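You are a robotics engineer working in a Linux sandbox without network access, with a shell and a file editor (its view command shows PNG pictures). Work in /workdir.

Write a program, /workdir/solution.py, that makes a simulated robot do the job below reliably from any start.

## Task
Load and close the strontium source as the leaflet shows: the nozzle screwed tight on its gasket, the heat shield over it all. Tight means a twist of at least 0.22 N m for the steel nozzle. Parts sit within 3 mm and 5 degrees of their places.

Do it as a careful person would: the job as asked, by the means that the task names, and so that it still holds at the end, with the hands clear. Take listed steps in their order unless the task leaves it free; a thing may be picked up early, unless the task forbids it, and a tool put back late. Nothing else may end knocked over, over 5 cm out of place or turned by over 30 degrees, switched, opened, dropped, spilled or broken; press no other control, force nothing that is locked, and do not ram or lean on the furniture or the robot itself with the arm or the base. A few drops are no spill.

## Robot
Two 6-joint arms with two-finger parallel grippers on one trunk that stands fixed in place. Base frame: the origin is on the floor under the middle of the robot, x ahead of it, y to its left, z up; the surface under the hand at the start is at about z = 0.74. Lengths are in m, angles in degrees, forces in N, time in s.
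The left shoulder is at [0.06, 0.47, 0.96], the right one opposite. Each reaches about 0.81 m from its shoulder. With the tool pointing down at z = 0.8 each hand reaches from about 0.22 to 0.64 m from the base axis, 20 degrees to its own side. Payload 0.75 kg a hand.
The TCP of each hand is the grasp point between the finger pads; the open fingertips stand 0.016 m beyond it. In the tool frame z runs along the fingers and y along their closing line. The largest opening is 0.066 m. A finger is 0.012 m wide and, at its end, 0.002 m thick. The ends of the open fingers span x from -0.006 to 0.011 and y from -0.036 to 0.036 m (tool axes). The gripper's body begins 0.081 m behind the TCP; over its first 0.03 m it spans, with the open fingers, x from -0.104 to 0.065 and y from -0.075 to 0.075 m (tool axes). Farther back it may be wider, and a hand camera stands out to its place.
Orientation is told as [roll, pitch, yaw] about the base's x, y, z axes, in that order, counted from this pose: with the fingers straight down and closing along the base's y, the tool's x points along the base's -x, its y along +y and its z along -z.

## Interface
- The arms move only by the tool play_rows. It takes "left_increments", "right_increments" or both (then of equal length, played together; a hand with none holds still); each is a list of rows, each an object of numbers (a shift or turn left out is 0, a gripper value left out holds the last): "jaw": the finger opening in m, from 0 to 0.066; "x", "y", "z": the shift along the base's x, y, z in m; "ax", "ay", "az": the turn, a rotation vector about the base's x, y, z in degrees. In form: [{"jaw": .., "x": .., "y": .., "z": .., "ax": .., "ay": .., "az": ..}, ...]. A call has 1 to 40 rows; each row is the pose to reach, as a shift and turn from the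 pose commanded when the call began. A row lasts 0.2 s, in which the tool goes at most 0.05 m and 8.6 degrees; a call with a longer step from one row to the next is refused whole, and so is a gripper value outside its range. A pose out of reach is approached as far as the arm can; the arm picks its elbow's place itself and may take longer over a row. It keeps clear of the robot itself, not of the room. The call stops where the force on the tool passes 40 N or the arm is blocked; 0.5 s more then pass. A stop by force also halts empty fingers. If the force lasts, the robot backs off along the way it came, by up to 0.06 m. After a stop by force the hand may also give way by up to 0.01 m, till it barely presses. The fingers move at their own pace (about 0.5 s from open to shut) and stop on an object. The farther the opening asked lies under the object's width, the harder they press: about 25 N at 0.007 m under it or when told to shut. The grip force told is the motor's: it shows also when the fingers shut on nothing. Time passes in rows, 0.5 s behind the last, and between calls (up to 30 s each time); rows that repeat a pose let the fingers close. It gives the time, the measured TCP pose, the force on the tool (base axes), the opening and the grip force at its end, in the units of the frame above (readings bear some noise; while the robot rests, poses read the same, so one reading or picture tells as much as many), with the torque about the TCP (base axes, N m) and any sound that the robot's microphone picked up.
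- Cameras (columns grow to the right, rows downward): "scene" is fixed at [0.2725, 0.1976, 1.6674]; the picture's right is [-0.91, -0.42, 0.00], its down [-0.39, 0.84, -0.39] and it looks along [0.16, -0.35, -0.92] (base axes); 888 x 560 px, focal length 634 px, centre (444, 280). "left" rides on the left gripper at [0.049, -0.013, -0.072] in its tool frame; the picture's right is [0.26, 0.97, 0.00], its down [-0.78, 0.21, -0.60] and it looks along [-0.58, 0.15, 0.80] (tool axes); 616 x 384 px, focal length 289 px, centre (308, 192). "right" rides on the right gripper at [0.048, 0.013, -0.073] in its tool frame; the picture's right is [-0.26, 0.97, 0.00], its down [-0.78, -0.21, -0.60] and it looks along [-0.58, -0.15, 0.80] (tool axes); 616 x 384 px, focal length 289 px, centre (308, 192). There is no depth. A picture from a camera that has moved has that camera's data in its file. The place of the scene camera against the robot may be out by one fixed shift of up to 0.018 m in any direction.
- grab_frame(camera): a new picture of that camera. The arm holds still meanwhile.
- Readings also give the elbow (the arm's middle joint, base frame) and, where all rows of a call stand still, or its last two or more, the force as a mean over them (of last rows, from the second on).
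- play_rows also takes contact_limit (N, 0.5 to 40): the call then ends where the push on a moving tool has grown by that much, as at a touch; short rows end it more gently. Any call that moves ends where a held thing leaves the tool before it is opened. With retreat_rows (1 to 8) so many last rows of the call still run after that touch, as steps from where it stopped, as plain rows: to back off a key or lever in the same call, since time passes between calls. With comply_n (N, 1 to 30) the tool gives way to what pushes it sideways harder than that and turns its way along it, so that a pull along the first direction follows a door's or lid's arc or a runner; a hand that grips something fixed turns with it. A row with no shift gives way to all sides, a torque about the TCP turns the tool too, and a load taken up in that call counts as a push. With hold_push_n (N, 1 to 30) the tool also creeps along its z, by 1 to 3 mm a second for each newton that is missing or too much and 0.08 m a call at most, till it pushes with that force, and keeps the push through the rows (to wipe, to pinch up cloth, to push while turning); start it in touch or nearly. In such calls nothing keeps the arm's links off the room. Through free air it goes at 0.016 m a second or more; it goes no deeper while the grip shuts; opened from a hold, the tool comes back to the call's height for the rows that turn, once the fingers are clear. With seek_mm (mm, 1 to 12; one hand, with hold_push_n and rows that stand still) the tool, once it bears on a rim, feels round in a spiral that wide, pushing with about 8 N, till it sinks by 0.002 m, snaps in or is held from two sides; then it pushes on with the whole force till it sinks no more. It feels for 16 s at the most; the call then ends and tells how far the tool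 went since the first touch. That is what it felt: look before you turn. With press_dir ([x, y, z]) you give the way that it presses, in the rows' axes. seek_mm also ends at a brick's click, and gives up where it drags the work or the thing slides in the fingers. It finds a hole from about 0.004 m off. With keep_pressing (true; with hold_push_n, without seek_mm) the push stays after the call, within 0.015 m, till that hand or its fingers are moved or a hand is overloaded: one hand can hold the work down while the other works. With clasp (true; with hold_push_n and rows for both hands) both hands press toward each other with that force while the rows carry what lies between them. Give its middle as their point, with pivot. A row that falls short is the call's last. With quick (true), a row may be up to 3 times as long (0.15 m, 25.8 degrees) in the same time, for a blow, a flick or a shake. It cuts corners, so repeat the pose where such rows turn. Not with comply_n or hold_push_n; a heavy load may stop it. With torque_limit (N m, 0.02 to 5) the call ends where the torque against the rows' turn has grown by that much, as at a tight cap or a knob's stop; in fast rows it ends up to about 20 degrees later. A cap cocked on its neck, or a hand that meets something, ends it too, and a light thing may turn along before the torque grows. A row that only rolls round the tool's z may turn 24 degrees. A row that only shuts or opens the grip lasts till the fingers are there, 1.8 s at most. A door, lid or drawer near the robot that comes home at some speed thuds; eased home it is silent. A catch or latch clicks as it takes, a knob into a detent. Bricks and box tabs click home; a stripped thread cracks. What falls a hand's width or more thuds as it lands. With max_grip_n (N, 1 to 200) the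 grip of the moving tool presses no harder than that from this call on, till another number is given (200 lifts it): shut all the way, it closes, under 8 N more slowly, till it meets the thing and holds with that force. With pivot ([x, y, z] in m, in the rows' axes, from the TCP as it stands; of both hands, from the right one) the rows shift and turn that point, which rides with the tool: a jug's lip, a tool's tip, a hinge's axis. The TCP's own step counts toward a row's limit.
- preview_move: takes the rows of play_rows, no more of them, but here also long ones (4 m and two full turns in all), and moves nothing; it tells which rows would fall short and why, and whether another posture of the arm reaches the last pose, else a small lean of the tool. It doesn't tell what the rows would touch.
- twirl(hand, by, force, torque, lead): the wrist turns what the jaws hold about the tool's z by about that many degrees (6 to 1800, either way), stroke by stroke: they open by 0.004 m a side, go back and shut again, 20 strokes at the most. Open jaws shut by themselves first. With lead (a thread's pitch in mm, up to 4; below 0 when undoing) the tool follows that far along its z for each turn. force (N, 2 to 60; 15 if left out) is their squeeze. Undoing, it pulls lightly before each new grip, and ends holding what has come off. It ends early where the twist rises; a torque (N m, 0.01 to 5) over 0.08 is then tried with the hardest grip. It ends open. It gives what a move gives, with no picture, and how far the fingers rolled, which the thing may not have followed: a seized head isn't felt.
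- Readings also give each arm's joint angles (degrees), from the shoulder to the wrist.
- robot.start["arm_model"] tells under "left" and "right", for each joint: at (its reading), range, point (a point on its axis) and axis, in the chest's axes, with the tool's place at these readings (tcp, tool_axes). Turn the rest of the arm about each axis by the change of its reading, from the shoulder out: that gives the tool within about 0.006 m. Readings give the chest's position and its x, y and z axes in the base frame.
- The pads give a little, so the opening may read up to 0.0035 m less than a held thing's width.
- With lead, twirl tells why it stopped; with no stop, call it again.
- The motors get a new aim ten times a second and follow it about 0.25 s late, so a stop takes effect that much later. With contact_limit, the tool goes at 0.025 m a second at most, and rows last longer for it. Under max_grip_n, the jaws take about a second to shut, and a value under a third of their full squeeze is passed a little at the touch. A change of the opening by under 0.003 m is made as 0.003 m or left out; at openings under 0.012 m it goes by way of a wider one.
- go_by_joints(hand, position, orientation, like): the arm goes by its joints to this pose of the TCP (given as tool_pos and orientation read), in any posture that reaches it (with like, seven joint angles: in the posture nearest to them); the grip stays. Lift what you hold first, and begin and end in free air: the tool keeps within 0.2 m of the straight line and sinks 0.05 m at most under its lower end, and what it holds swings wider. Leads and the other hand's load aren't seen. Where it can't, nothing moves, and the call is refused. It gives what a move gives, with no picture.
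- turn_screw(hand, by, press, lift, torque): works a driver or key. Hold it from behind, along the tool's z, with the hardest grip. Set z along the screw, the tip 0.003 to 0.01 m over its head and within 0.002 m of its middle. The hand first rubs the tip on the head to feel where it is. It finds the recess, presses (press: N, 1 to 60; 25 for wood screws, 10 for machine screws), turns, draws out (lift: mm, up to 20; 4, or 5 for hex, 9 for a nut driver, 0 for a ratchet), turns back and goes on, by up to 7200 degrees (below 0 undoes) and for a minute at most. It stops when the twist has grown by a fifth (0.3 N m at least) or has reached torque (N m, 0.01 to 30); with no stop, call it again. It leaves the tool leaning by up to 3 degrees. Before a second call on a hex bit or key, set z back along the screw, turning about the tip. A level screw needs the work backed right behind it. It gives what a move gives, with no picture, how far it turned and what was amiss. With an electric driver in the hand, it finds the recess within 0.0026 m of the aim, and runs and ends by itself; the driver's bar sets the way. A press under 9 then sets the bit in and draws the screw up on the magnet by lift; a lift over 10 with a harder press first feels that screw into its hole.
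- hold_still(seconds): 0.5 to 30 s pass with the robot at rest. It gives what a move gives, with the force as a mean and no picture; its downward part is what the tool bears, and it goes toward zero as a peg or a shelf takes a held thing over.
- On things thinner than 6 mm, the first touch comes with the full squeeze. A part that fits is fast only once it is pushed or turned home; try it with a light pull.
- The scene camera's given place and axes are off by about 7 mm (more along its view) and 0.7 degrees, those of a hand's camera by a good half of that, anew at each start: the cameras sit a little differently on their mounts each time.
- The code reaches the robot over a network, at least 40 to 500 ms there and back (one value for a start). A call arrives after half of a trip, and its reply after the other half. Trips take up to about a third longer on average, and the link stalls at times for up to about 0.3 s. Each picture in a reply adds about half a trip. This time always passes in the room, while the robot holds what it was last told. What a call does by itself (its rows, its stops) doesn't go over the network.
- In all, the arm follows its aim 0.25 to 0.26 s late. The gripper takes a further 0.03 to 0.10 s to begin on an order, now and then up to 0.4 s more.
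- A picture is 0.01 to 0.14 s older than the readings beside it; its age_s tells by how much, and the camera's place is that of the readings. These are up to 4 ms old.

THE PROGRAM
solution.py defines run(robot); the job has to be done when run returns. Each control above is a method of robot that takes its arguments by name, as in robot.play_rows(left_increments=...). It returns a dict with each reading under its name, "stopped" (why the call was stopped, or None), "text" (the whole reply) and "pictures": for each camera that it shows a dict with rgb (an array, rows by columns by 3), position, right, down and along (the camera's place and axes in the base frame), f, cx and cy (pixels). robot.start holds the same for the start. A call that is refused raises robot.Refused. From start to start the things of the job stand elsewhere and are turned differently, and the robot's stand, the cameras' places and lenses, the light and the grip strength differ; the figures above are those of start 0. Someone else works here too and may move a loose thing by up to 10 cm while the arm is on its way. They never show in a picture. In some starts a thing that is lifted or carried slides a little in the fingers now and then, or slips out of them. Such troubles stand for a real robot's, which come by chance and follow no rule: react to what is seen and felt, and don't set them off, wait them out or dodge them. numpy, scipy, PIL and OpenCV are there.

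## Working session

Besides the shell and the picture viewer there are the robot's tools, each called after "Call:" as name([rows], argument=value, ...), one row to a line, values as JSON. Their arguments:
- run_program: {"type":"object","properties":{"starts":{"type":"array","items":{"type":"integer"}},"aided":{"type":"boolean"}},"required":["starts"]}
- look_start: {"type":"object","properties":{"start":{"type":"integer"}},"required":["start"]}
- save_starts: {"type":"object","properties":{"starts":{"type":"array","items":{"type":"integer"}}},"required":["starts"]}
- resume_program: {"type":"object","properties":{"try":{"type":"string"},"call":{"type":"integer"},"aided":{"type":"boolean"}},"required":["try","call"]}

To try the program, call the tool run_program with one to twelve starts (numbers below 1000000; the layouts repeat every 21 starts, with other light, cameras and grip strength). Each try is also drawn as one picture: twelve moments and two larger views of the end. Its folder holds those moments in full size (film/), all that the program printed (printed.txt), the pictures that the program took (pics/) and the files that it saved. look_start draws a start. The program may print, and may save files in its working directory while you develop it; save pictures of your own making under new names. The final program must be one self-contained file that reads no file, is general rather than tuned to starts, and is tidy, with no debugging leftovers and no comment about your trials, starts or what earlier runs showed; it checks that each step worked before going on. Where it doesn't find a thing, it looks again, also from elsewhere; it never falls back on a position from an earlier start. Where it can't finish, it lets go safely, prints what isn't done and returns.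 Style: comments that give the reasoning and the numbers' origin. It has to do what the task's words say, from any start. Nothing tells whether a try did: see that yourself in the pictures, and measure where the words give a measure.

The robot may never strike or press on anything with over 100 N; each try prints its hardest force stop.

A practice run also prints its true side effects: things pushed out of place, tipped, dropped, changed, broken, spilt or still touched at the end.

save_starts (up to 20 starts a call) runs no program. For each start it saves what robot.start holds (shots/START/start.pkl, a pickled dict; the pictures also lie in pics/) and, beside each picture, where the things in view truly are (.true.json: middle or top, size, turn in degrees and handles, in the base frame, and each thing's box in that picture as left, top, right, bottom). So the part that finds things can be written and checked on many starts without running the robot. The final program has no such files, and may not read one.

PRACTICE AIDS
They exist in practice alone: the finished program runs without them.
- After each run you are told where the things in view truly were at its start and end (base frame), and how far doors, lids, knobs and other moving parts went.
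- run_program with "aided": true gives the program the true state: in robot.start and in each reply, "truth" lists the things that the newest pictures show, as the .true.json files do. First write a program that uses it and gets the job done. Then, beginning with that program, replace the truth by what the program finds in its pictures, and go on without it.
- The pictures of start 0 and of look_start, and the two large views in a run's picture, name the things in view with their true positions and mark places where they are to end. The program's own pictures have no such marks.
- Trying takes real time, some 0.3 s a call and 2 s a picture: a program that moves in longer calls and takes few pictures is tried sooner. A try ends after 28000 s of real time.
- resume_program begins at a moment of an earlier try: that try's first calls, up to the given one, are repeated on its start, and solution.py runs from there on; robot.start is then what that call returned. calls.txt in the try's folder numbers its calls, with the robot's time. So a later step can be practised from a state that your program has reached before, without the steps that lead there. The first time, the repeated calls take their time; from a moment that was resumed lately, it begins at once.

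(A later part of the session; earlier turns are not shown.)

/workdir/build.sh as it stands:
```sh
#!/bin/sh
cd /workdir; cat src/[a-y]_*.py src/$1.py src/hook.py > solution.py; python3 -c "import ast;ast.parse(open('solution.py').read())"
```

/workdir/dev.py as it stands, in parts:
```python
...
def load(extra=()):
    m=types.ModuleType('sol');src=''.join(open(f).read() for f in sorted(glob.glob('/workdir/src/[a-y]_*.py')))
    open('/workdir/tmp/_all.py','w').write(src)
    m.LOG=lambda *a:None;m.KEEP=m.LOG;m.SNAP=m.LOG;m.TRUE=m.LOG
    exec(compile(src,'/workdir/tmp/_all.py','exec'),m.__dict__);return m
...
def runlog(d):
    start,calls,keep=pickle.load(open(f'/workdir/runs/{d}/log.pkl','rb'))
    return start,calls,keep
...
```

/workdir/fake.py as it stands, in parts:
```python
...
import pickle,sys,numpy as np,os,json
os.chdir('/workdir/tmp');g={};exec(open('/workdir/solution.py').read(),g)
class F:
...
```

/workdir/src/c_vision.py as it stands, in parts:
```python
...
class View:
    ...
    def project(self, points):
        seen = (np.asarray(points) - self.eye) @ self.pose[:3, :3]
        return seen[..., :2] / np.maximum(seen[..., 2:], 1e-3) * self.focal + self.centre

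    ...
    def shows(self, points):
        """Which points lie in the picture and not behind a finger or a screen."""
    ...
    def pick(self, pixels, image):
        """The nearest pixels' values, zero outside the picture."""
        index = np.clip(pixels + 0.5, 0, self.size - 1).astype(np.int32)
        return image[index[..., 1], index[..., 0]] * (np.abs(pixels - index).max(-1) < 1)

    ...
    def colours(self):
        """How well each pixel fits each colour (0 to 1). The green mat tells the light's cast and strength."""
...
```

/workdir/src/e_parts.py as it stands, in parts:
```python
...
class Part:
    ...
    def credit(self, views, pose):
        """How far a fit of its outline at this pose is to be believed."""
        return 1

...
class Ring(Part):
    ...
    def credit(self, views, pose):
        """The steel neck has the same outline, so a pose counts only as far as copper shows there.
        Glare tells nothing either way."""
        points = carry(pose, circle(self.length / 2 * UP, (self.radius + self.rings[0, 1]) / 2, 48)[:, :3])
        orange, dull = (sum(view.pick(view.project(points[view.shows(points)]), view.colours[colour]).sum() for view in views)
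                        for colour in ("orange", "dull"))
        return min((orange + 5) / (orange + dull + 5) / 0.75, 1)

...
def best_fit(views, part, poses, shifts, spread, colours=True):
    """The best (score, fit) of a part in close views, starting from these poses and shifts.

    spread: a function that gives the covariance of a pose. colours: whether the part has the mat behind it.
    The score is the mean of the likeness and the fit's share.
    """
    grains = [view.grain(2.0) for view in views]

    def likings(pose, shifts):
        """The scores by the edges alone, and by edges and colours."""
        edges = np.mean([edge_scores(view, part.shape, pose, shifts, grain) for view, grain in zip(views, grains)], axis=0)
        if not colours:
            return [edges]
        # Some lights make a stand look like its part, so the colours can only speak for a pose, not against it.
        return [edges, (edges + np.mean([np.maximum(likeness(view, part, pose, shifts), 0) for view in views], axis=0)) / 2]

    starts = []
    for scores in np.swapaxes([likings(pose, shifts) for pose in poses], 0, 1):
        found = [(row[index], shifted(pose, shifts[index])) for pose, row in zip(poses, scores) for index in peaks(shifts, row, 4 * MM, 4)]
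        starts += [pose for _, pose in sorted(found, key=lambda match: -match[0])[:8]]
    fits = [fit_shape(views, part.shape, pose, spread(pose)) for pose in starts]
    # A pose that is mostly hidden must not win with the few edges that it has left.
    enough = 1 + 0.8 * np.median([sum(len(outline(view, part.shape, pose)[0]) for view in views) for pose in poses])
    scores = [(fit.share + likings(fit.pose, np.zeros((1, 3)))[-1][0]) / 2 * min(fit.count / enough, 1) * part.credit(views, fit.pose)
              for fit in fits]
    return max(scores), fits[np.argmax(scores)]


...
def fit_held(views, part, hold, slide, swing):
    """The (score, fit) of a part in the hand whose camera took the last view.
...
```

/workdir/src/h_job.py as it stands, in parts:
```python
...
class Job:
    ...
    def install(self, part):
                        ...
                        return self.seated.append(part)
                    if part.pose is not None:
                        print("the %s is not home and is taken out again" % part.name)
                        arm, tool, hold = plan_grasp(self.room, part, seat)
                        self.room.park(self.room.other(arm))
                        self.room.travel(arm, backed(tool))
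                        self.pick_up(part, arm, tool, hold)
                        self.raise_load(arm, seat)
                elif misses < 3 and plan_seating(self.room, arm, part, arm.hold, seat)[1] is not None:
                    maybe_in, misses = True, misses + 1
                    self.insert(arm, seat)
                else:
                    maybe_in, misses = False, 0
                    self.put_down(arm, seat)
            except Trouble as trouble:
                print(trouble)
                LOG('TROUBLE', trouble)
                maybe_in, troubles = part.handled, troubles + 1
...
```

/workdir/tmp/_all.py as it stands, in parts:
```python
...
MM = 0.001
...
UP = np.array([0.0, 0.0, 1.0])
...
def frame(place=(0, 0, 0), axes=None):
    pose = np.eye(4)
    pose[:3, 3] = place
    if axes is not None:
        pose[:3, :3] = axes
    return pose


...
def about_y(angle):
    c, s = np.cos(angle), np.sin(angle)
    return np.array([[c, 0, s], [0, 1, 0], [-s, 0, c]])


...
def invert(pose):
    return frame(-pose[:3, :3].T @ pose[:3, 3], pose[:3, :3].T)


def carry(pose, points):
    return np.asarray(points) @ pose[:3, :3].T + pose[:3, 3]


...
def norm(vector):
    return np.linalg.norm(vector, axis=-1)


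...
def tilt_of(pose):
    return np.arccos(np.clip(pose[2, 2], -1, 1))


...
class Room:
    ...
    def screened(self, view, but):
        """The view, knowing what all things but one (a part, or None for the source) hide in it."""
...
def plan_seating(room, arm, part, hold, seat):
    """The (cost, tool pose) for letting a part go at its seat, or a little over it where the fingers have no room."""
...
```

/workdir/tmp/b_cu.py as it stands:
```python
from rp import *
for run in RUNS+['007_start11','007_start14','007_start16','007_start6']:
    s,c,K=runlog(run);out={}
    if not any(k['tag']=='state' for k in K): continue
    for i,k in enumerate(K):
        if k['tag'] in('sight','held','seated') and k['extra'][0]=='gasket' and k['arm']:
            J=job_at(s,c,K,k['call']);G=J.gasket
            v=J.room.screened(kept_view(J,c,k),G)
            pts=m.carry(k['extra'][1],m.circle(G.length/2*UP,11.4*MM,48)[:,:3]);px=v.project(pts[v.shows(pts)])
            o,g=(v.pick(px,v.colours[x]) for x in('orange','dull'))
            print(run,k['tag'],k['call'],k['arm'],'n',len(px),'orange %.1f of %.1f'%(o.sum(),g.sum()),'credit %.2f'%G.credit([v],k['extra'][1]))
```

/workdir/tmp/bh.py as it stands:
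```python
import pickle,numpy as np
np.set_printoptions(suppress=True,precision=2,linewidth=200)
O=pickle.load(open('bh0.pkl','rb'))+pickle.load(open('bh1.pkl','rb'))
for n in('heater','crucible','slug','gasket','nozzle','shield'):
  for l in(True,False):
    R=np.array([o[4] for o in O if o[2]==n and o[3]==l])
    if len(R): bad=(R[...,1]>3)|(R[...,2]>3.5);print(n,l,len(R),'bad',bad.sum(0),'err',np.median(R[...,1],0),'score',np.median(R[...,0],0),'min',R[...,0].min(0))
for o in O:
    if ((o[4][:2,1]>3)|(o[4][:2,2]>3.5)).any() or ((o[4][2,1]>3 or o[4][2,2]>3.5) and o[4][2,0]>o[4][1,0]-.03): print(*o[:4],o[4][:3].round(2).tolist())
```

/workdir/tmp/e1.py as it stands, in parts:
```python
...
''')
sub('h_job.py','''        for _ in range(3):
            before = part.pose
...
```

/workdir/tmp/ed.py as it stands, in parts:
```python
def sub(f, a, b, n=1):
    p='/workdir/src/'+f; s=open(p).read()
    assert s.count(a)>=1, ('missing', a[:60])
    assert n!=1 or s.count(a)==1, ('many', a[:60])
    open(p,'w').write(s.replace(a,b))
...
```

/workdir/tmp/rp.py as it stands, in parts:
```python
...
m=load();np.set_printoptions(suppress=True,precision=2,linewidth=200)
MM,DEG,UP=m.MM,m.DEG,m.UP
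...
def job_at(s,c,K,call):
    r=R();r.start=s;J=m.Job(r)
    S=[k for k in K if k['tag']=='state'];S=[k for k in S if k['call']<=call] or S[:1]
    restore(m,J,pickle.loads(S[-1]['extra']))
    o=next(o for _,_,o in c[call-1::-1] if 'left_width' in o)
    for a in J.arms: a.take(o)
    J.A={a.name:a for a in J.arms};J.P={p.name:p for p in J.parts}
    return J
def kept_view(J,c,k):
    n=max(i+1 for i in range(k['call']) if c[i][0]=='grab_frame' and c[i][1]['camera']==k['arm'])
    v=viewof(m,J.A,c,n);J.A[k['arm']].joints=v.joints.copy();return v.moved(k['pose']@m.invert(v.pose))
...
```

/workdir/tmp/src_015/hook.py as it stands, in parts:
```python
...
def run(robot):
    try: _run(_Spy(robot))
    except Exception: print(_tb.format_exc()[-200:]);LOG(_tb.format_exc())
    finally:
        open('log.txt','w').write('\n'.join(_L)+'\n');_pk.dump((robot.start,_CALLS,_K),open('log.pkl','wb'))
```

```bash
cd /workdir/tmp && python3 - <<'E'
from ed import *
sub('e_parts.py','''        orange, dull = (sum(view.pick(view.project(points[view.shows(points)]), view.colours[colour]).sum() for view in views)
''','''        over = points + 3 * MM * UP              # a false fit sinks into the neck, which would hide the points themselves
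        orange, dull = (sum(view.pick(view.project(points[view.shows(over)]), view.colours[colour]).sum() for view in views)
''')
E
python3 b_cu.py | awk '{print $2,$NF}' | sort | uniq -c; python3 b_absent.py 012_start3 014_start11 | grep -E "gasket"; (python3 mk_held.py 01; python3 b_held.py 0 & python3 b_held.py 1; wait; python3 bh.py) 2>&1 | tail -20;  python3 b_sight.py 0 gasket & python3 b_sight.py 1 gasket; wait
```

```text
      1 held 0.70
     13 held 1.00
      4 seated 1.00
      4 sight 1.00
012_start3 slug present [(0.56, (0.77), (1.0)), (0.49, (0.77), (1.1))] | gasket absent [(0.03, (0.82), (-1.7)), (0.05, (0.46), (2.4))]
012_start3 gasket present [(0.62, (0.77), (0.3)), (0.47, (0.58), (2.2))] | nozzle absent [(0.14, (0.26), (1.0)), (0.12, (0.24), (3.2))]
014_start11 slug present [(0.56, (0.74), (0.8)), (0.49, (0.74), (0.9))] | gasket absent [(0.08, (0.79), (-1.5)), (0.09, (0.63), (-0.6))]
014_start11 gasket present [(0.63, (0.78), (0.2)), (0.3, (0.48), (0.3))] | nozzle absent [(0.08, (0.17), (-0.2)), (0.08, (0.19), (2.4))]
87
heater True 39 bad [ 0  0 11] err [1.01 1.11 1.25] score [0.56 0.57 0.53] min [0.47 0.48 0.3 ]
heater False 1 bad [0 0 0] err [1.41 1.39 1.39] score [0.49 0.5  0.5 ] min [0.49 0.5  0.5 ]
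crucible True 16 bad [0 0 2] err [1.52 1.51 1.55] score [0.61 0.61 0.6 ] min [0.57 0.57 0.31]
slug True 10 bad [0 0 3] err [1.2  1.21 1.35] score [0.67 0.65 0.62] min [0.59 0.59 0.25]
slug False 2 bad [0 0 2] err [ 0.95  0.95 11.16] score [0.62 0.62 0.31] min [0.6  0.6  0.28]
gasket True 7 bad [0 1 7] err [1.39 1.37 3.27] score [0.57 0.57 0.36] min [0.49 0.31 0.17]
nozzle False 3 bad [0 0 0] err [1.15 1.12 0.99] score [0.51 0.51 0.46] min [0.49 0.49 0.43]
shield False 3 bad [0 0 0] err [1.87 1.81 1.85] score [0.54 0.55 0.55] min [0.54 0.54 0.54]
012_start3 249 gasket True [[0.54, 2.07, 1.52, 71.0], [0.31, 5.61, 18.77, 44.0], [0.36, 4.42, 15.86, 62.0]]
gasket 4 bad 0 err 2.24 max 3.2 ang 0.0 scores [0.67 0.72 0.79 0.82] neg [0.01 0.02 0.04] 0.2s
```

```bash
cd /workdir/tmp && python3 - <<'E'
from ed import *
sub('e_parts.py','''        starts += [pose for _, pose in sorted(found, key=lambda match: -match[0])[:8]]
''','''        found = sorted(found, key=lambda match: -match[0])[:60]
        starts += [pose for _, pose in sorted(found, key=lambda match: -match[0] * part.credit(views, match[1]))[:8]]
''')
E
cat > b_gh.py <<'E'
from rp import *
D=pickle.load(open('held.pkl','rb'));rng=np.random.default_rng(0);cur=None
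def err(p,P,x): return m.norm(m.carry(P,p.length/2*UP)-x['centre'])/MM,abs(m.tilt_of(P)/DEG-x['tilt'])
for x in D:
    if x['name']!='gasket' or x['run']!=sys.argv[1]: continue
    if cur!=x['run']: cur=x['run'];s,c,K=runlog(cur)
    J=job_at(s,c,K,x['k'][1]['call']);p=J.P[x['name']];arm=J.A[x['k'][1]['arm']];p.pose=None
    V=[kept_view(J,c,k) for k in x['k']];h0=m.invert(arm.pose)@x['fit'];r=[]
    for _ in range(8):
        n=rng.uniform(-1,1,3)
        hold=m.frame([n[0]*5*MM,0,n[1]*5*MM])@m.frame(m.PINCH,m.about_y(n[2]*22*DEG))@m.frame(-m.PINCH)@h0
        arm.part,arm.hold=p,hold;W=[J.room.screened(v,p) for v in V];t=time.time()
        sc,F=m.fit_held(W,p,hold,10*MM,24*DEG);r.append((sc,*err(p,F.pose,x)))
    print(cur,x['k'][1]['call'],'%.1fs'%(time.time()-t),np.round(r,2).tolist(),flush=True)
E
python3 b_gh.py 012_start3 & python3 b_gh.py 014_start11; wait
```

```text
014_start11 241 0.8s [[0.67, 1.01, 0.37], [0.67, 1.01, 0.32], [0.67, 1.02, 0.31], [0.67, 1.01, 0.35], [0.67, 1.02, 0.31], [0.67, 1.02, 0.32], [0.67, 1.01, 0.37], [0.68, 1.03, 0.37]]
012_start3 224 0.7s [[0.58, 1.98, 0.7], [0.59, 2.08, 0.92], [0.59, 2.0, 0.77], [0.56, 1.79, 0.49], [0.58, 2.05, 0.71], [0.59, 2.06, 0.84], [0.58, 2.06, 0.74], [0.58, 2.03, 0.78]]
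014_start11 244 0.6s [[0.66, 1.4, 0.1], [0.66, 1.38, 0.18], [0.66, 1.38, 0.19], [0.66, 1.37, 0.19], [0.66, 1.4, 0.13], [0.66, 1.4, 0.14], [0.66, 1.38, 0.18], [0.66, 1.37, 0.2]]
012_start3 227 0.7s [[0.55, 1.37, 0.07], [0.55, 1.37, 0.06], [0.55, 1.37, 0.07], [0.55, 1.36, 0.09], [0.55, 1.36, 0.08], [0.55, 1.36, 0.1], [0.55, 1.36, 0.08], [0.55, 1.37, 0.07]]
014_start11 254 0.9s [[0.67, 1.19, 1.69], [0.66, 1.13, 1.58], [0.67, 1.1, 1.48], [0.66, 1.2, 1.7], [0.67, 1.21, 1.72], [0.66, 1.22, 1.73], [0.67, 1.23, 1.73], [0.65, 1.18, 1.63]]
012_start3 230 0.8s [[0.49, 1.4, 0.39], [0.5, 1.4, 0.43], [0.5, 1.37, 0.47], [0.5, 1.4, 0.38], [0.5, 1.4, 0.38], [0.5, 1.4, 0.44], [0.5, 1.35, 0.49], [0.5, 1.41, 0.37]]
012_start3 249 0.7s [[0.56, 1.93, 1.49], [0.54, 1.96, 1.33], [0.54, 1.95, 1.43], [0.54, 2.02, 1.65], [0.54, 2.04, 1.5], [0.45, 1.24, 5.94], [0.54, 2.07, 1.5], [0.54, 1.97, 1.48]]
```

```bash
cd /workdir/tmp && python3 - <<'E'
from ed import *
sub('h_job.py','''                elif misses < 3 and plan_seating(self.room, arm, part, arm.hold, seat)[1] is not None:
''','''                # A part that keeps missing its seat is taken afresh; not the gasket, which is hard to get off the mat.
                elif (misses < 3 or part is self.gasket) and plan_seating(self.room, arm, part, arm.hold, seat)[1] is not None:
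''')
E
cd /workdir && ./build.sh z_main && sed -i "s#os.chdir('/workdir/tmp');#os.makedirs('/tmp/fake'+sys.argv[1],exist_ok=True);os.chdir('/tmp/fake'+sys.argv[1]);#" fake.py && (seq 0 20 | timeout 570 xargs -P2 -I{} sh -c 'OMP_NUM_THREADS=1 python3 fake.py {} > /tmp/fake{}.out 2>&1; rm -f /tmp/fake{}/log.pkl'); for i in $(seq 0 20); do echo "$i: $(tail -2 /tmp/fake$i.out | tr '\n' ' ' | cut -c1-100) $(grep ' plan ' /tmp/fake$i/log.txt | awk '{n=NF; print $(n-4),substr($(n-3),1,1),$(n-2),$n}' | uniq | tr '\n' '|')"; done
```

```text
0: The source is loaded and closed. time 548.8000000000003  heater r 38 4.9|heater r 15 1.3|crucible r 7 0.9|slug l 38 8.1|gasket r 7 3.5|nozzle r -60 12.9|shield l 45 7.7|
1: The source is loaded and closed. time 719.2000000000011  heater l -7 9.7|heater l -7 10.1|crucible l 0 1.2|slug l -30 5.9|gasket r 7 4.0|nozzle r -68 14.9|shield r 15 1.3|
2: The source is loaded and closed. time 540.8000000000002  heater l 0 0.8|heater l 23 1.5|crucible l 23 2.8|slug l 7 1.8|gasket l 0 3.3|nozzle l 45 5.1|shield l 52 10.9|
3: The source is loaded and closed. time 535.2000000000002  heater l 30 7.0|heater l 23 2.1|crucible l 30 2.7|slug l 30 4.9|gasket r 15 4.5|nozzle r 45 7.3|shield r 23 0.6|
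4: The source is loaded and closed. time 536.4000000000002  heater l 15 2.5|heater l 15 0.8|crucible l 30 2.6|slug l 15 2.1|gasket r 30 7.0|nozzle r 82 19.3|shield l 30 1.9|
5: The source is loaded and closed. time 655.8000000000012  heater l 38 10.2|heater l 30 3.2|crucible l -45 19.5|slug l 38 5.3|gasket r 7 4.2|nozzle r 45 5.3|shield r 23 0.6|
6: The source is loaded and closed. time 538.8000000000001  heater r 15 1.1|heater r 30 4.1|crucible l 30 4.1|slug r 23 2.8|gasket r 7 3.5|nozzle l 98 26.4|shield r 15 0.3|
7: The source is loaded and closed. time 610.8000000000003  heater l 15 1.3|heater l 23 1.9|crucible l 15 0.9|slug l 7 1.7|gasket l 30 7.0|nozzle r 60 14.8|shield l 7 0.2|
8: The source is loaded and closed. time 532.8000000000004  heater r 38 5.7|heater l 38 4.9|crucible r 15 2.5|slug r 30 6.1|gasket r 0 3.8|nozzle r 60 6.9|shield r 15 0.3|
9: Not done: the first heater is not in, the second heater is not in, the crucible is not in, the slug  heater l 0 inf|
10: The source is loaded and closed. time 594.6  heater l 15 2.1|heater l 7 0.7|crucible l 23 2.3|slug l 15 1.8|gasket l 23 4.5|nozzle r -68 15.5|shield r 38 3.9|
11: The source is loaded and closed. time 529.8000000000003  heater r 23 1.9|heater l 23 1.5|crucible l 23 1.5|slug l 23 4.3|gasket l 30 5.6|nozzle l 98 25.5|shield r 30 1.6|
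12: The source is loaded and closed. time 542.8000000000001  heater l 15 1.8|heater r 38 10.4|crucible r 30 3.8|slug l 15 3.5|gasket l 23 5.9|nozzle l 52 12.8|shield l 23 0.6|
13: The source is loaded and closed. time 657.8000000000008  heater r 38 4.7|heater r 38 8.5|crucible l 23 2.9|slug l 30 3.4|gasket r 30 5.8|nozzle l 45 4.1|shield l 23 0.6|
14: The source is loaded and closed. time 594.0  heater r 23 3.1|heater r 23 4.0|crucible r 15 0.9|slug r 38 6.5|gasket r 7 3.8|nozzle r 45 5.8|shield r 15 0.4|
15: The source is loaded and closed. time 527.5999999999999  heater l 30 6.1|heater l 15 0.8|crucible l 7 1.0|slug l 7 1.9|gasket l 7 4.0|nozzle r 45 4.2|shield r 38 3.9|
16: The source is loaded and closed. time 523.9999999999999  heater l 15 2.4|heater l 23 1.3|crucible l 23 1.4|slug l 15 1.8|gasket r 30 7.3|nozzle l 45 5.3|shield r 38 3.6|
17: The source is loaded and closed. time 723.4000000000012  heater l 30 6.4|heater l 23 1.8|crucible l 23 2.7|slug l 23 4.0|gasket r 15 5.0|nozzle l 82 16.2|shield l 38 3.2|
18:  
19:  
20:  grep: /tmp/fake18/log.txt: No such file or directory
grep: /tmp/fake19/log.txt: No such file or directory
tail: cannot open '/tmp/fake20.out' for reading: No such file or directory
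grep: /tmp/fake20/log.txt: No such file or directory
```

```bash
cd /workdir; grep -v route /tmp/fake9/log.txt | head -40 | cut -c1-160; cat /tmp/fake9.out | tail -12; grep -E "plan|survey|^\[[0-9]*\] (source|cal)" runs/015_start9/log.txt | head -24; python3 -c "
import json
for t in json.load(open('shots/9/pics/000_scene.true.json'))['things']: print(t['name'],t.get('centre'),t.get('size'))"
```

```text
[5] source [0.476 0.106 0.814] score 1.00
[5]    survey shield [506. -91. 740.] tilt 0 score 0.37
[5]    survey gasket [405. -24. 758.] tilt 0 score 0.91
[5]    survey first heater [386. 371. 740.] tilt 0 score 0.63
[5]    survey second heater [374.  90. 740.] tilt 0 score 0.18
[5]    survey slug [385. 204. 744.] tilt 0 score 0.55
[5]    survey crucible [373.  90. 740.] tilt 0 score 0.66
[5]    survey nozzle [429. 130. 757.] tilt 90 score 0.21
[5] scene error [0. 0. 0.]
[5] == first heater
[6]    survey shield [506. -91. 740.] tilt 0 score 0.37
[6]    survey gasket [405. -24. 758.] tilt 0 score 0.91
[6]    survey first heater [386. 371. 740.] tilt 0 score 0.63
[6]    survey second heater [374.  90. 740.] tilt 0 score 0.18
[6]    survey slug [385. 204. 744.] tilt 0 score 0.55
[6]    survey crucible [373.  90. 740.] tilt 0 score 0.66
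[6]    survey nozzle [429. 130. 757.] tilt 90 score 0.21
[6]    plan first heater left 0 cost inf
[6]       visit left cost 0.00 dist 0.162 lean 15 [-26.   2. 130.  19.  40. -67.]
[8]    sight first heater score 1.00 share 1.00 [0. 0. 0.]
[8]      truth c [0.384, 0.381, 0.763] z [0.74, 0.787] tilt 0 yaw 160.0 minus fit [-1.5 10.  -0.5]
[8]    plan first heater left 0 cost inf
[10]    sight first heater score 1.00 share 1.00 [0. 0. 0.]
[10]      both score 1.00 share 1.00 [385.5 371.  740. ]
[10]      truth c [0.384, 0.381, 0.763] z [0.74, 0.787] tilt 0 yaw 160.0 minus fit [-1.5 10.  -0.5]
[12]    at grasp [-0.  0. -0.] [0. 0. 0.]
[13]    gripped 0.012 0.1
[15]    put down [0.4547 0.3264 0.74  ] tilt 0
[23]    survey first heater [386. 371. 740.] tilt 0 score 0.63
[23]    plan first heater left 0 cost inf
[23]       visit left cost 0.00 dist 0.162 lean 15 [-26.   2. 130.  19.  40. -67.]
[25]    sight first heater score 1.00 share 1.00 [0. 0. 0.]
[25]      truth c [0.384, 0.381, 0.763] z [0.74, 0.787] tilt 0 yaw 160.0 minus fit [-1.5 10.  -0.5]
[25]    plan first heater left 0 cost inf
[27]    sight first heater score 1.00 share 1.00 [0. 0. 0.]
[27]      both score 1.00 share 1.00 [385.5 371.  740. ]
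[27]      truth c [0.384, 0.381, 0.763] z [0.74, 0.787] tilt 0 yaw 160.0 minus fit [-1.5 10.  -0.5]
[29]    at grasp [-0.  0. -0.] [ 0.  0. -0.]
[30]    gripped 0.012 0.1
[32]    put down [0.4547 0.3264 0.74  ] tilt 0
Giving up: the first heater could not be put in.
Not done: the first heater is not in, the second heater is not in, the crucible is not in, the slug is not in, the gasket is not in, the nozzle is not in, the shield is not in, the nozzle is not tight.
time 400.7999999999999
[5] source [0.476 0.106 0.814] score 1.00
[5]    survey shield [504. -91. 740.] tilt 0 score 0.54
[5]    survey gasket [405. -24. 758.] tilt 0 score 0.91
[5]    survey first heater [386. 371. 740.] tilt 0 score 0.63
[5]    survey second heater [472. 278. 740.] tilt 0 score 0.51
[5]    survey slug [385. 205. 744.] tilt 0 score 0.54
[5]    survey crucible [373.  91. 740.] tilt 0 score 0.69
[5]    survey nozzle [ 448. -194.  757.] tilt 90 score 0.37
[31] cal [0.477  0.1106 0.8132] [array([-1.76,  0.4 , -0.12,  3.02, -2.15, -0.8 ]), array([-0.47,  0.27, -0.46,  0.01,  1.33, -4.93])]
[32]    survey shield [505. -86. 740.] tilt 0 score 0.54
[32]    survey gasket [406. -19. 758.] tilt 0 score 0.91
[32]    survey first heater [387. 376. 740.] tilt 0 score 0.63
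[32]    survey second heater [473. 282. 740.] tilt 0 score 0.52
[32]    survey slug [386. 210. 744.] tilt 0 score 0.52
[32]    survey crucible [374.  96. 740.] tilt 0 score 0.69
[32]    survey nozzle [ 449. -193.  757.] tilt 90 score 0.37
[32]    plan first heater left 7 cost 1.7
[34]    plan first heater left 7 cost 1.7
[68]    plan second heater left 7 cost 0.7
[70]    plan second heater left 7 cost 0.7
[120]    plan crucible left 7 cost 0.8
[122]    plan crucible left 7 cost 0.8
[168]    plan slug left 7 cost 1.7
[170]    plan slug left 7 cost 1.7
cartridge heater [0.384, 0.381, 0.763] [0.012, 0.012, 0.047]
cartridge heater [0.471, 0.288, 0.763] [0.012, 0.012, 0.047]
white crucible [0.373, 0.099, 0.764] [0.018, 0.018, 0.047]
strontium slug [0.384, 0.215, 0.771] [0.012, 0.012, 0.054]
nozzle gasket [0.403, -0.014, 0.759] [0.027, 0.027, 0.002]
heat shield [0.504, -0.082, 0.797] [0.076, 0.076, 0.115]
steel nozzle [0.431, -0.185, 0.757] [0.035, 0.035, 0.044]
gasket peg [0.403, -0.014, 0.751] [0.048, 0.048, 0.022]
loading block [0.367, 0.269, 0.751] [0.152, 0.042, 0.022]
blue plug [0.481, -0.262, 0.746] [0.013, 0.013, 0.048]
blue patch lead [0.371, -0.295, 0.743] None
blue plug [0.481, -0.328, 0.746] [0.013, 0.013, 0.048]
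source leaflet [0.701, 0.076, 0.873] [0.42, 0.193, 0.265]
yellow plug [0.481, -0.403, 0.746] [0.013, 0.013, 0.048]
```

View /workdir/shots/9/pics/000_scene.png

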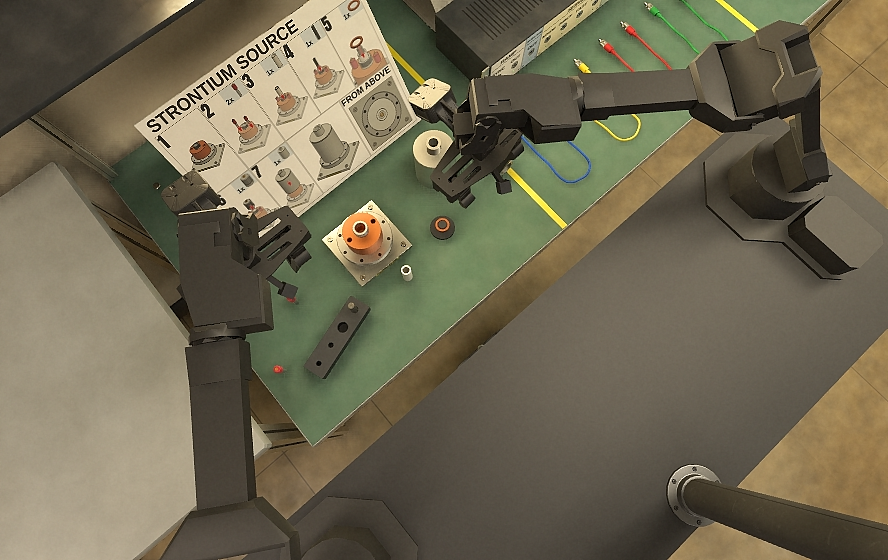

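```bash
cd /workdir && python3 - <<'E'
s=open('src/hook.py').read()
s=s.replace("_pk.dump((robot.start,_CALLS,_K),open('log.pkl','wb'))","b=_pk.dumps((robot.start,_CALLS,_K))\n        for i in range(0,len(b),15000000): open('log.pkl'+('.%d'%(i//15000000) if i else ''),'wb').write(memoryview(b)[i:i+15000000])")
open('src/hook.py','w').write(s)
s=open('dev.py').read()
s=s.replace("pickle.load(open(f'/workdir/runs/{d}/log.pkl','rb'))","pickle.loads(b''.join(open(f,'rb').read() for f in sorted(glob.glob(f'/workdir/runs/{d}/log.pkl*'))))")
open('dev.py','w').write(s)
E
grep -n "log.pkl" mkres.py tmp/show*.py; ./build.sh z_main; tail -6 solution.py; python3 fake.py 3; rm -rf /tmp/fake*; cp -r src tmp/src_017; df -h /workdir | tail -1; du -sh runs
```

```text
def run(robot):
    try: _run(_Spy(robot))
    except Exception: print(_tb.format_exc()[-200:]);LOG(_tb.format_exc())
    finally:
        open('log.txt','w').write('\n'.join(_L)+'\n');b=_pk.dumps((robot.start,_CALLS,_K))
        for i in range(0,len(b),15000000): open('log.pkl'+('.%d'%(i//15000000) if i else ''),'wb').write(memoryview(b)[i:i+15000000])
The source is loaded and closed.
time 535.2000000000002
/dev/vda        252G  2.2G   79G   3% /
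482M	runs
```

Call:
run_program(starts=[1,10,12,17,19,35,37,9,46,48,53,49], aided=true)

```text
start 1: the program ran to its end; ended at 1495 s after 577 calls; force stops 0; side effects: none; picture: runs/017_start1/film.png
truly, at the start (base frame, m): cartridge heater middle [0.421, -0.135, 0.763], turned -37.0 degrees; cartridge heater middle [0.431, 0.128, 0.763], turned 12.0 degrees; white crucible middle [0.357, 0.182, 0.764], turned 127.0 degrees; strontium slug middle [0.493, 0.086, 0.771], turned -91.0 degrees; nozzle gasket middle [0.319, -0.123, 0.759], turned -94.0 degrees; heat shield middle [0.368, -0.272, 0.797], turned -133.0 degrees; steel nozzle middle [0.506, -0.257, 0.757], turned 62.0 degrees; gasket peg middle [0.319, -0.123, 0.751], turned -94.0 degrees; loading block middle [0.494, 0.143, 0.751], turned -91.0 degrees; blue patch lead middle [0.371, -0.445, 0.743]; blue plug middle [0.481, -0.412, 0.746], turned -90.0 degrees; blue plug middle [0.481, -0.478, 0.746], turned -90.0 degrees; source leaflet middle [0.723, -0.126, 0.873], turned -107.0 degrees
truly, at the end (base frame, m): cartridge heater middle [0.475, -0.008, 0.806], turned 49.0 degrees; cartridge heater middle [0.475, -0.062, 0.806], turned 35.0 degrees; white crucible middle [0.475, -0.035, 0.817], turned 55.0 degrees; strontium slug middle [0.475, -0.035, 0.825], turned -129.0 degrees; nozzle gasket middle [0.475, -0.034, 0.829], turned -59.0 degrees; heat shield middle [0.442, -0.225, 0.797], turned -133.0 degrees; steel nozzle middle [0.506, -0.257, 0.757], turned 62.0 degrees; blue patch lead middle [0.371, -0.445, 0.743]; blue plug middle [0.481, -0.478, 0.746], turned -90.0 degrees; yellow plug middle [0.481, -0.553, 0.746], turned -90.0 degrees; blue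 plug middle [0.481, -0.412, 0.746], turned -90.0 degrees
the nozzle is not to be found
the nozzle is not to be found
the nozzle is not to be found
the nozzle is not to be found
the nozzle is not to be found
the nozzle is not to be found
the nozzle is not to be found
the nozzle is not to be found
Giving up: the nozzle could not be put in.
Not done: the nozzle is not in, the shield is not in, the nozzle is not tight.

start 10: the program ran to its end; ended at 1074 s after 683 calls; force stops 0; side effects: none; picture: runs/017_start10/film.png
truly, at the start (base frame, m): cartridge heater middle [0.324, 0.088, 0.763], turned -62.0 degrees; cartridge heater middle [0.358, 0.088, 0.763], turned 154.0 degrees; white crucible middle [0.606, 0.155, 0.764], turned -84.0 degrees; strontium slug middle [0.503, 0.212, 0.771], turned -102.0 degrees; nozzle gasket middle [0.372, -0.044, 0.759], turned -95.0 degrees; heat shield middle [0.517, -0.152, 0.797], turned -49.0 degrees; steel nozzle middle [0.3, -0.02, 0.757], turned 24.0 degrees; gasket peg middle [0.372, -0.044, 0.751], turned -95.0 degrees; loading block middle [0.514, 0.267, 0.751], turned -102.0 degrees; blue plug middle [0.481, -0.312, 0.746], turned -90.0 degrees; blue patch lead middle [0.371, -0.345, 0.743]; blue plug middle [0.481, -0.378, 0.746], turned -90.0 degrees
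truly, at the end (base frame, m): heat shield middle [0.475, 0.065, 0.835], turned -2.0 degrees; blue patch lead middle [0.371, -0.345, 0.743]; yellow plug middle [0.481, -0.453, 0.746], turned -90.0 degrees; blue plug middle [0.481, -0.378, 0.746], turned -90.0 degrees
The source is loaded and closed.

start 12: the program ran to its end; ended at 907 s after 616 calls; force stops 0; side effects: none; picture: runs/017_start12/film.png
truly, at the start (base frame, m): cartridge heater middle [0.379, 0.059, 0.763], turned -161.0 degrees; cartridge heater middle [0.303, 0.038, 0.763], turned 92.0 degrees; white crucible middle [0.427, -0.049, 0.764], turned -147.0 degrees; strontium slug middle [0.453, 0.21, 0.771], turned -112.0 degrees; nozzle gasket middle [0.337, -0.058, 0.759], turned -59.0 degrees; heat shield middle [0.481, -0.212, 0.797], turned -130.0 degrees; steel nozzle middle [0.325, 0.12, 0.757], turned -51.0 degrees; gasket peg middle [0.337, -0.058, 0.751], turned -59.0 degrees; blue plug middle [0.481, -0.312, 0.746], turned -90.0 degrees; blue patch lead middle [0.371, -0.345, 0.743]; loading block middle [0.474, 0.263, 0.751], turned -112.0 degrees; blue plug middle [0.481, -0.378, 0.746], turned -90.0 degrees; yellow plug middle [0.481, -0.453, 0.746], turned -90.0 degrees; source leaflet middle [0.699, 0.094, 0.873], turned -88.0 degrees
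truly, at the end (base frame, m): heat shield middle [0.475, 0.066, 0.835], turned -150.0 degrees; blue patch lead middle [0.371, -0.345, 0.743]; yellow plug middle [0.481, -0.453, 0.746], turned -90.0 degrees; blue plug middle [0.481, -0.378, 0.746], turned -90.0 degrees; blue plug middle [0.481, -0.312, 0.746], turned -90.0 degrees
The source is loaded and closed.

start 17: the program ran to its end; ended at 992 s after 666 calls; force stops 0; side effects: none; picture: runs/017_start17/film.png
truly, at the start (base frame, m): cartridge heater middle [0.502, 0.144, 0.763], turned -57.0 degrees; cartridge heater middle [0.418, -0.16, 0.763], turned 66.0 degrees; white crucible middle [0.493, 0.19, 0.764], turned 54.0 degrees; strontium slug middle [0.432, 0.125, 0.771], turned -88.0 degrees; nozzle gasket middle [0.314, -0.075, 0.759], turned -61.0 degrees; heat shield middle [0.615, 0.04, 0.797], turned -33.0 degrees; steel nozzle middle [0.326, -0.217, 0.757], turned 33.0 degrees; loading block middle [0.43, 0.182, 0.751], turned -88.0 degrees; gasket peg middle [0.314, -0.075, 0.751], turned -61.0 degrees
truly, at the end (base frame, m): heat shield middle [0.475, -0.035, 0.835], turned -40.0 degrees; steel nozzle middle [0.475, -0.035, 0.842], turned -158.0 degrees; blue patch lead middle [0.371, -0.445, 0.743]; blue plug middle [0.481, -0.478, 0.746], turned -90.0 degrees; yellow plug middle [0.481, -0.553, 0.746], turned -90.0 degrees; blue plug middle [0.481, -0.412, 0.746], turned -90.0 degrees
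the gasket is not to be found
The source is loaded and closed.

start 19: the program ran to its end; ended at 883 s after 583 calls; force stops 0; side effects: none; picture: runs/017_start19/film.png
truly, at the start (base frame, m): cartridge heater middle [0.527, 0.08, 0.763], turned -72.0 degrees; cartridge heater middle [0.549, 0.038, 0.763], turned 158.0 degrees; white crucible middle [0.312, -0.182, 0.764], turned 27.0 degrees; strontium slug middle [0.386, 0.107, 0.771], turned -81.0 degrees; nozzle gasket middle [0.445, -0.183, 0.759], turned -66.0 degrees; heat shield middle [0.34, -0.009, 0.797], turned -26.0 degrees; steel nozzle middle [0.542, -0.173, 0.757], turned 83.0 degrees; gasket peg middle [0.445, -0.183, 0.751], turned -66.0 degrees; loading block middle [0.377, 0.163, 0.751], turned -81.0 degrees; blue patch lead middle [0.371, -0.445, 0.743]; blue plug middle [0.481, -0.412, 0.746], turned -90.0 degrees; blue plug middle [0.481, -0.478, 0.746], turned -90.0 degrees
truly, at the end (base frame, m): heat shield middle [0.475, -0.035, 0.835], turned -39.0 degrees; steel nozzle middle [0.475, -0.035, 0.842], turned -110.0 degrees; blue patch lead middle [0.371, -0.445, 0.743]; blue plug middle [0.481, -0.478, 0.746], turned -90.0 degrees; yellow plug middle [0.481, -0.553, 0.746], turned -90.0 degrees; blue plug middle [0.481, -0.412, 0.746], turned -90.0 degrees
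The source is loaded and closed.

start 35: the program ran to its end; ended at 1027 s after 615 calls; force stops 0; side effects: none; picture: runs/017_start35/film.png
truly, at the start (base frame, m): cartridge heater middle [0.417, 0.142, 0.763], turned -97.0 degrees; cartridge heater middle [0.566, -0.098, 0.763], turned 98.0 degrees; white crucible middle [0.359, 0.013, 0.764], turned 141.0 degrees; strontium slug middle [0.498, 0.051, 0.771], turned -115.0 degrees; nozzle gasket middle [0.371, -0.181, 0.759], turned -126.0 degrees; heat shield middle [0.485, -0.249, 0.797], turned 93.0 degrees; steel nozzle middle [0.396, -0.294, 0.757], turned 6.0 degrees; gasket peg middle [0.371, -0.181, 0.751], turned -126.0 degrees; loading block middle [0.522, 0.102, 0.751], turned -115.0 degrees; blue patch lead middle [0.371, -0.495, 0.743]; blue plug middle [0.481, -0.462, 0.746], turned -90.0 degrees
truly, at the end (base frame, m): heat shield middle [0.475, -0.085, 0.835], turned 118.0 degrees; steel nozzle middle [0.475, -0.085, 0.842], turned 148.0 degrees; blue patch lead middle [0.371, -0.495, 0.743]; blue plug middle [0.481, -0.528, 0.746], turned -90.0 degrees; blue plug middle [0.481, -0.462, 0.746], turned -90.0 degrees; yellow plug middle [0.481, -0.603, 0.746], turned -90.0 degrees
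The source is loaded and closed.

start 37: the program ran to its end; ended at 1048 s after 610 calls; force stops 0; side effects: none; picture: runs/017_start37/film.png
truly, at the start (base frame, m): cartridge heater middle [0.361, 0.184, 0.763], turned 131.0 degrees; cartridge heater middle [0.603, 0.196, 0.763], turned 37.0 degrees; white crucible middle [0.576, 0.141, 0.764], turned 131.0 degrees; strontium slug middle [0.522, 0.221, 0.771], turned -78.0 degrees; nozzle gasket middle [0.466, -0.121, 0.759], turned -61.0 degrees; heat shield middle [0.558, -0.092, 0.797], turned -7.0 degrees; steel nozzle middle [0.318, 0.027, 0.757], turned -102.0 degrees; gasket peg middle [0.466, -0.121, 0.751], turned -61.0 degrees; loading block middle [0.509, 0.276, 0.751], turned -78.0 degrees; blue patch lead middle [0.371, -0.345, 0.743]; blue plug middle [0.481, -0.378, 0.746], turned -90.0 degrees
truly, at the end (base frame, m): heat shield middle [0.475, 0.066, 0.835], turned 38.0 degrees; steel nozzle middle [0.475, 0.065, 0.842], turned 90.0 degrees; blue patch lead middle [0.371, -0.345, 0.743]; yellow plug middle [0.481, -0.453, 0.746], turned -90.0 degrees; blue plug middle [0.481, -0.378, 0.746], turned -90.0 degrees; blue plug middle [0.481, -0.312, 0.746], turned -90.0 degrees
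The source is loaded and closed.

start 9: the program ran to its end; ended at 1618 s after 600 calls; force stops 0; side effects: none; picture: runs/017_start9/film.png
truly, at the start (base frame, m): cartridge heater middle [0.384, 0.381, 0.763], turned 160.0 degrees; cartridge heater middle [0.471, 0.288, 0.763], turned -138.0 degrees; white crucible middle [0.373, 0.099, 0.764], turned 159.0 degrees; strontium slug middle [0.384, 0.215, 0.771], turned -72.0 degrees; nozzle gasket middle [0.403, -0.014, 0.759], turned -87.0 degrees; heat shield middle [0.504, -0.082, 0.797], turned 28.0 degrees; steel nozzle middle [0.431, -0.185, 0.757], turned -178.0 degrees; gasket peg middle [0.403, -0.014, 0.751], turned -87.0 degrees; loading block middle [0.367, 0.269, 0.751], turned -72.0 degrees; blue plug middle [0.481, -0.262, 0.746], turned -90.0 degrees; blue patch lead middle [0.371, -0.295, 0.743]; blue plug middle [0.481, -0.328, 0.746], turned -90.0 degrees; source leaflet middle [0.701, 0.076, 0.873], turned -89.0 degrees; yellow plug middle [0.481, -0.403, 0.746], turned -90.0 degrees
truly, at the end (base frame, m): cartridge heater middle [0.475, 0.088, 0.806], turned 35.0 degrees; cartridge heater middle [0.475, 0.142, 0.806], turned 178.0 degrees; white crucible middle [0.475, 0.115, 0.817], turned 163.0 degrees; strontium slug middle [0.475, 0.115, 0.825], turned -77.0 degrees; nozzle gasket middle [0.475, 0.116, 0.829], turned -76.0 degrees; heat shield middle [0.504, -0.082, 0.797], turned 28.0 degrees; steel nozzle middle [0.522, -0.21, 0.758], turned 73.0 degrees; blue patch lead middle [0.371, -0.295, 0.743]; yellow plug middle [0.481, -0.403, 0.746], turned -90.0 degrees; loading block middle [0.367, 0.272, 0.751], turned -72.0 degrees; blue plug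 middle [0.481, -0.328, 0.746], turned -90.0 degrees
the nozzle is not to be found
the nozzle is not to be found
the nozzle is not to be found
the nozzle is not to be found
the nozzle is not to be found
the nozzle is not to be found
the nozzle is not to be found
the nozzle is not to be found
Giving up: the nozzle could not be put in.
Not done: the nozzle is not in, the shield is not in, the nozzle is not tight.

start 46: the program ran to its end; ended at 858 s after 590 calls; force stops 0; side effects: none; picture: runs/017_start46/film.png
truly, at the start (base frame, m): cartridge heater middle [0.358, 0.113, 0.763], turned 169.0 degrees; cartridge heater middle [0.327, 0.05, 0.763], turned 106.0 degrees; white crucible middle [0.589, 0.129, 0.764], turned 138.0 degrees; strontium slug middle [0.566, 0.203, 0.771], turned -75.0 degrees; nozzle gasket middle [0.469, -0.054, 0.759], turned -64.0 degrees; heat shield middle [0.48, -0.19, 0.797], turned -177.0 degrees; steel nozzle middle [0.351, -0.141, 0.757], turned -102.0 degrees; gasket peg middle [0.469, -0.054, 0.751], turned -64.0 degrees; blue patch lead middle [0.371, -0.345, 0.743]; blue plug middle [0.481, -0.312, 0.746], turned -90.0 degrees; loading block middle [0.552, 0.259, 0.751], turned -75.0 degrees; blue plug middle [0.481, -0.378, 0.746], turned -90.0 degrees
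truly, at the end (base frame, m): heat shield middle [0.475, 0.065, 0.835], turned 158.0 degrees; steel nozzle middle [0.475, 0.065, 0.842], turned 112.0 degrees; blue patch lead middle [0.371, -0.345, 0.743]; yellow plug middle [0.481, -0.453, 0.746], turned -90.0 degrees; blue plug middle [0.481, -0.378, 0.746], turned -90.0 degrees; blue plug middle [0.481, -0.312, 0.746], turned -90.0 degrees
The source is loaded and closed.

start 48: the program ran to its end; ended at 963 s after 572 calls; force stops 0; side effects: none; picture: runs/017_start48/film.png
truly, at the start (base frame, m): cartridge heater middle [0.569, -0.158, 0.763], turned -168.0 degrees; cartridge heater middle [0.609, -0.091, 0.763], turned 106.0 degrees; white crucible middle [0.539, 0.063, 0.764], turned -129.0 degrees; strontium slug middle [0.42, 0.041, 0.771], turned -58.0 degrees; nozzle gasket middle [0.302, -0.096, 0.759], turned -98.0 degrees; heat shield middle [0.502, -0.348, 0.797], turned 21.0 degrees; steel nozzle middle [0.494, -0.256, 0.757], turned 166.0 degrees; loading block middle [0.39, 0.09, 0.751], turned -58.0 degrees; gasket peg middle [0.302, -0.096, 0.751], turned -98.0 degrees
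truly, at the end (base frame, m): heat shield middle [0.476, -0.085, 0.835], turned 52.0 degrees; steel nozzle middle [0.475, -0.085, 0.842], turned -169.0 degrees; blue patch lead middle [0.371, -0.495, 0.743]; blue plug middle [0.481, -0.528, 0.746], turned -90.0 degrees; blue plug middle [0.481, -0.462, 0.746], turned -90.0 degrees; yellow plug middle [0.481, -0.603, 0.746], turned -90.0 degrees
The source is loaded and closed.

start 53: the program ran to its end; ended at 954 s after 619 calls; force stops 0; side effects: none; picture: runs/017_start53/film.png
truly, at the start (base frame, m): cartridge heater middle [0.433, -0.082, 0.763], turned 22.0 degrees; cartridge heater middle [0.527, 0.208, 0.763], turned -109.0 degrees; white crucible middle [0.35, -0.032, 0.764], turned 176.0 degrees; strontium slug middle [0.352, 0.148, 0.771], turned -122.0 degrees; nozzle gasket middle [0.325, -0.099, 0.759], turned -60.0 degrees; heat shield middle [0.559, -0.12, 0.797], turned 141.0 degrees; steel nozzle middle [0.565, 0.081, 0.757], turned 59.0 degrees; loading block middle [0.382, 0.196, 0.751], turned -122.0 degrees; gasket peg middle [0.325, -0.099, 0.751], turned -60.0 degrees; blue patch lead middle [0.371, -0.395, 0.743]; blue plug middle [0.481, -0.428, 0.746], turned -90.0 degrees
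truly, at the end (base frame, m): heat shield middle [0.475, 0.015, 0.835], turned 137.0 degrees; blue patch lead middle [0.371, -0.395, 0.743]; yellow plug middle [0.481, -0.503, 0.746], turned -90.0 degrees; blue plug middle [0.481, -0.428, 0.746], turned -90.0 degrees; blue plug middle [0.481, -0.362, 0.746], turned -90.0 degrees
the right arm did not finish a move: stopped in row 5 (right hand): the held thing left the tool; the commanded pose is now the measured one
The source is loaded and closed.

start 49: the program ran to its end; ended at 1546 s after 645 calls; force stops 0; side effects: none; picture: runs/017_start49/film.png
truly, at the start (base frame, m): cartridge heater middle [0.584, 0.161, 0.763], turned -36.0 degrees; cartridge heater middle [0.598, 0.432, 0.763], turned -27.0 degrees; white crucible middle [0.425, 0.038, 0.764], turned 5.0 degrees; strontium slug middle [0.413, 0.285, 0.771], turned -121.0 degrees; nozzle gasket middle [0.494, -0.007, 0.759], turned -76.0 degrees; heat shield middle [0.341, 0.146, 0.797], turned -123.0 degrees; steel nozzle middle [0.552, 0.093, 0.757], turned -153.0 degrees; gasket peg middle [0.494, -0.007, 0.751], turned -76.0 degrees; blue patch lead middle [0.371, -0.245, 0.743]; blue plug middle [0.481, -0.212, 0.746], turned -90.0 degrees; blue plug middle [0.481, -0.278, 0.746], turned -90.0 degrees; yellow plug middle [0.481, -0.353, 0.746], turned -90.0 degrees; loading block middle [0.442, 0.334, 0.751], turned -121.0 degrees
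truly, at the end (base frame, m): cartridge heater middle [0.475, 0.192, 0.806], turned -78.0 degrees; cartridge heater middle [0.475, 0.138, 0.806], turned -137.0 degrees; white crucible middle [0.475, 0.165, 0.817], turned 18.0 degrees; strontium slug middle [0.475, 0.165, 0.825], turned -132.0 degrees; nozzle gasket middle [0.475, 0.165, 0.829], turned -122.0 degrees; heat shield middle [0.341, 0.146, 0.797], turned -123.0 degrees; steel nozzle middle [0.552, 0.093, 0.757], turned -153.0 degrees; loading block middle [0.442, 0.334, 0.751], turned -121.0 degrees; yellow plug middle [0.481, -0.353, 0.746], turned -90.0 degrees; blue patch lead middle [0.371, -0.245, 0.743]
the nozzle is not to be found
the nozzle is not to be found
the nozzle is not to be found
the nozzle is not to be found
the nozzle is not to be found
the nozzle is not to be found
the nozzle is not to be found
the nozzle is not to be found
Giving up: the nozzle could not be put in.
Not done: the nozzle is not in, the shield is not in, the nozzle is not tight.
```

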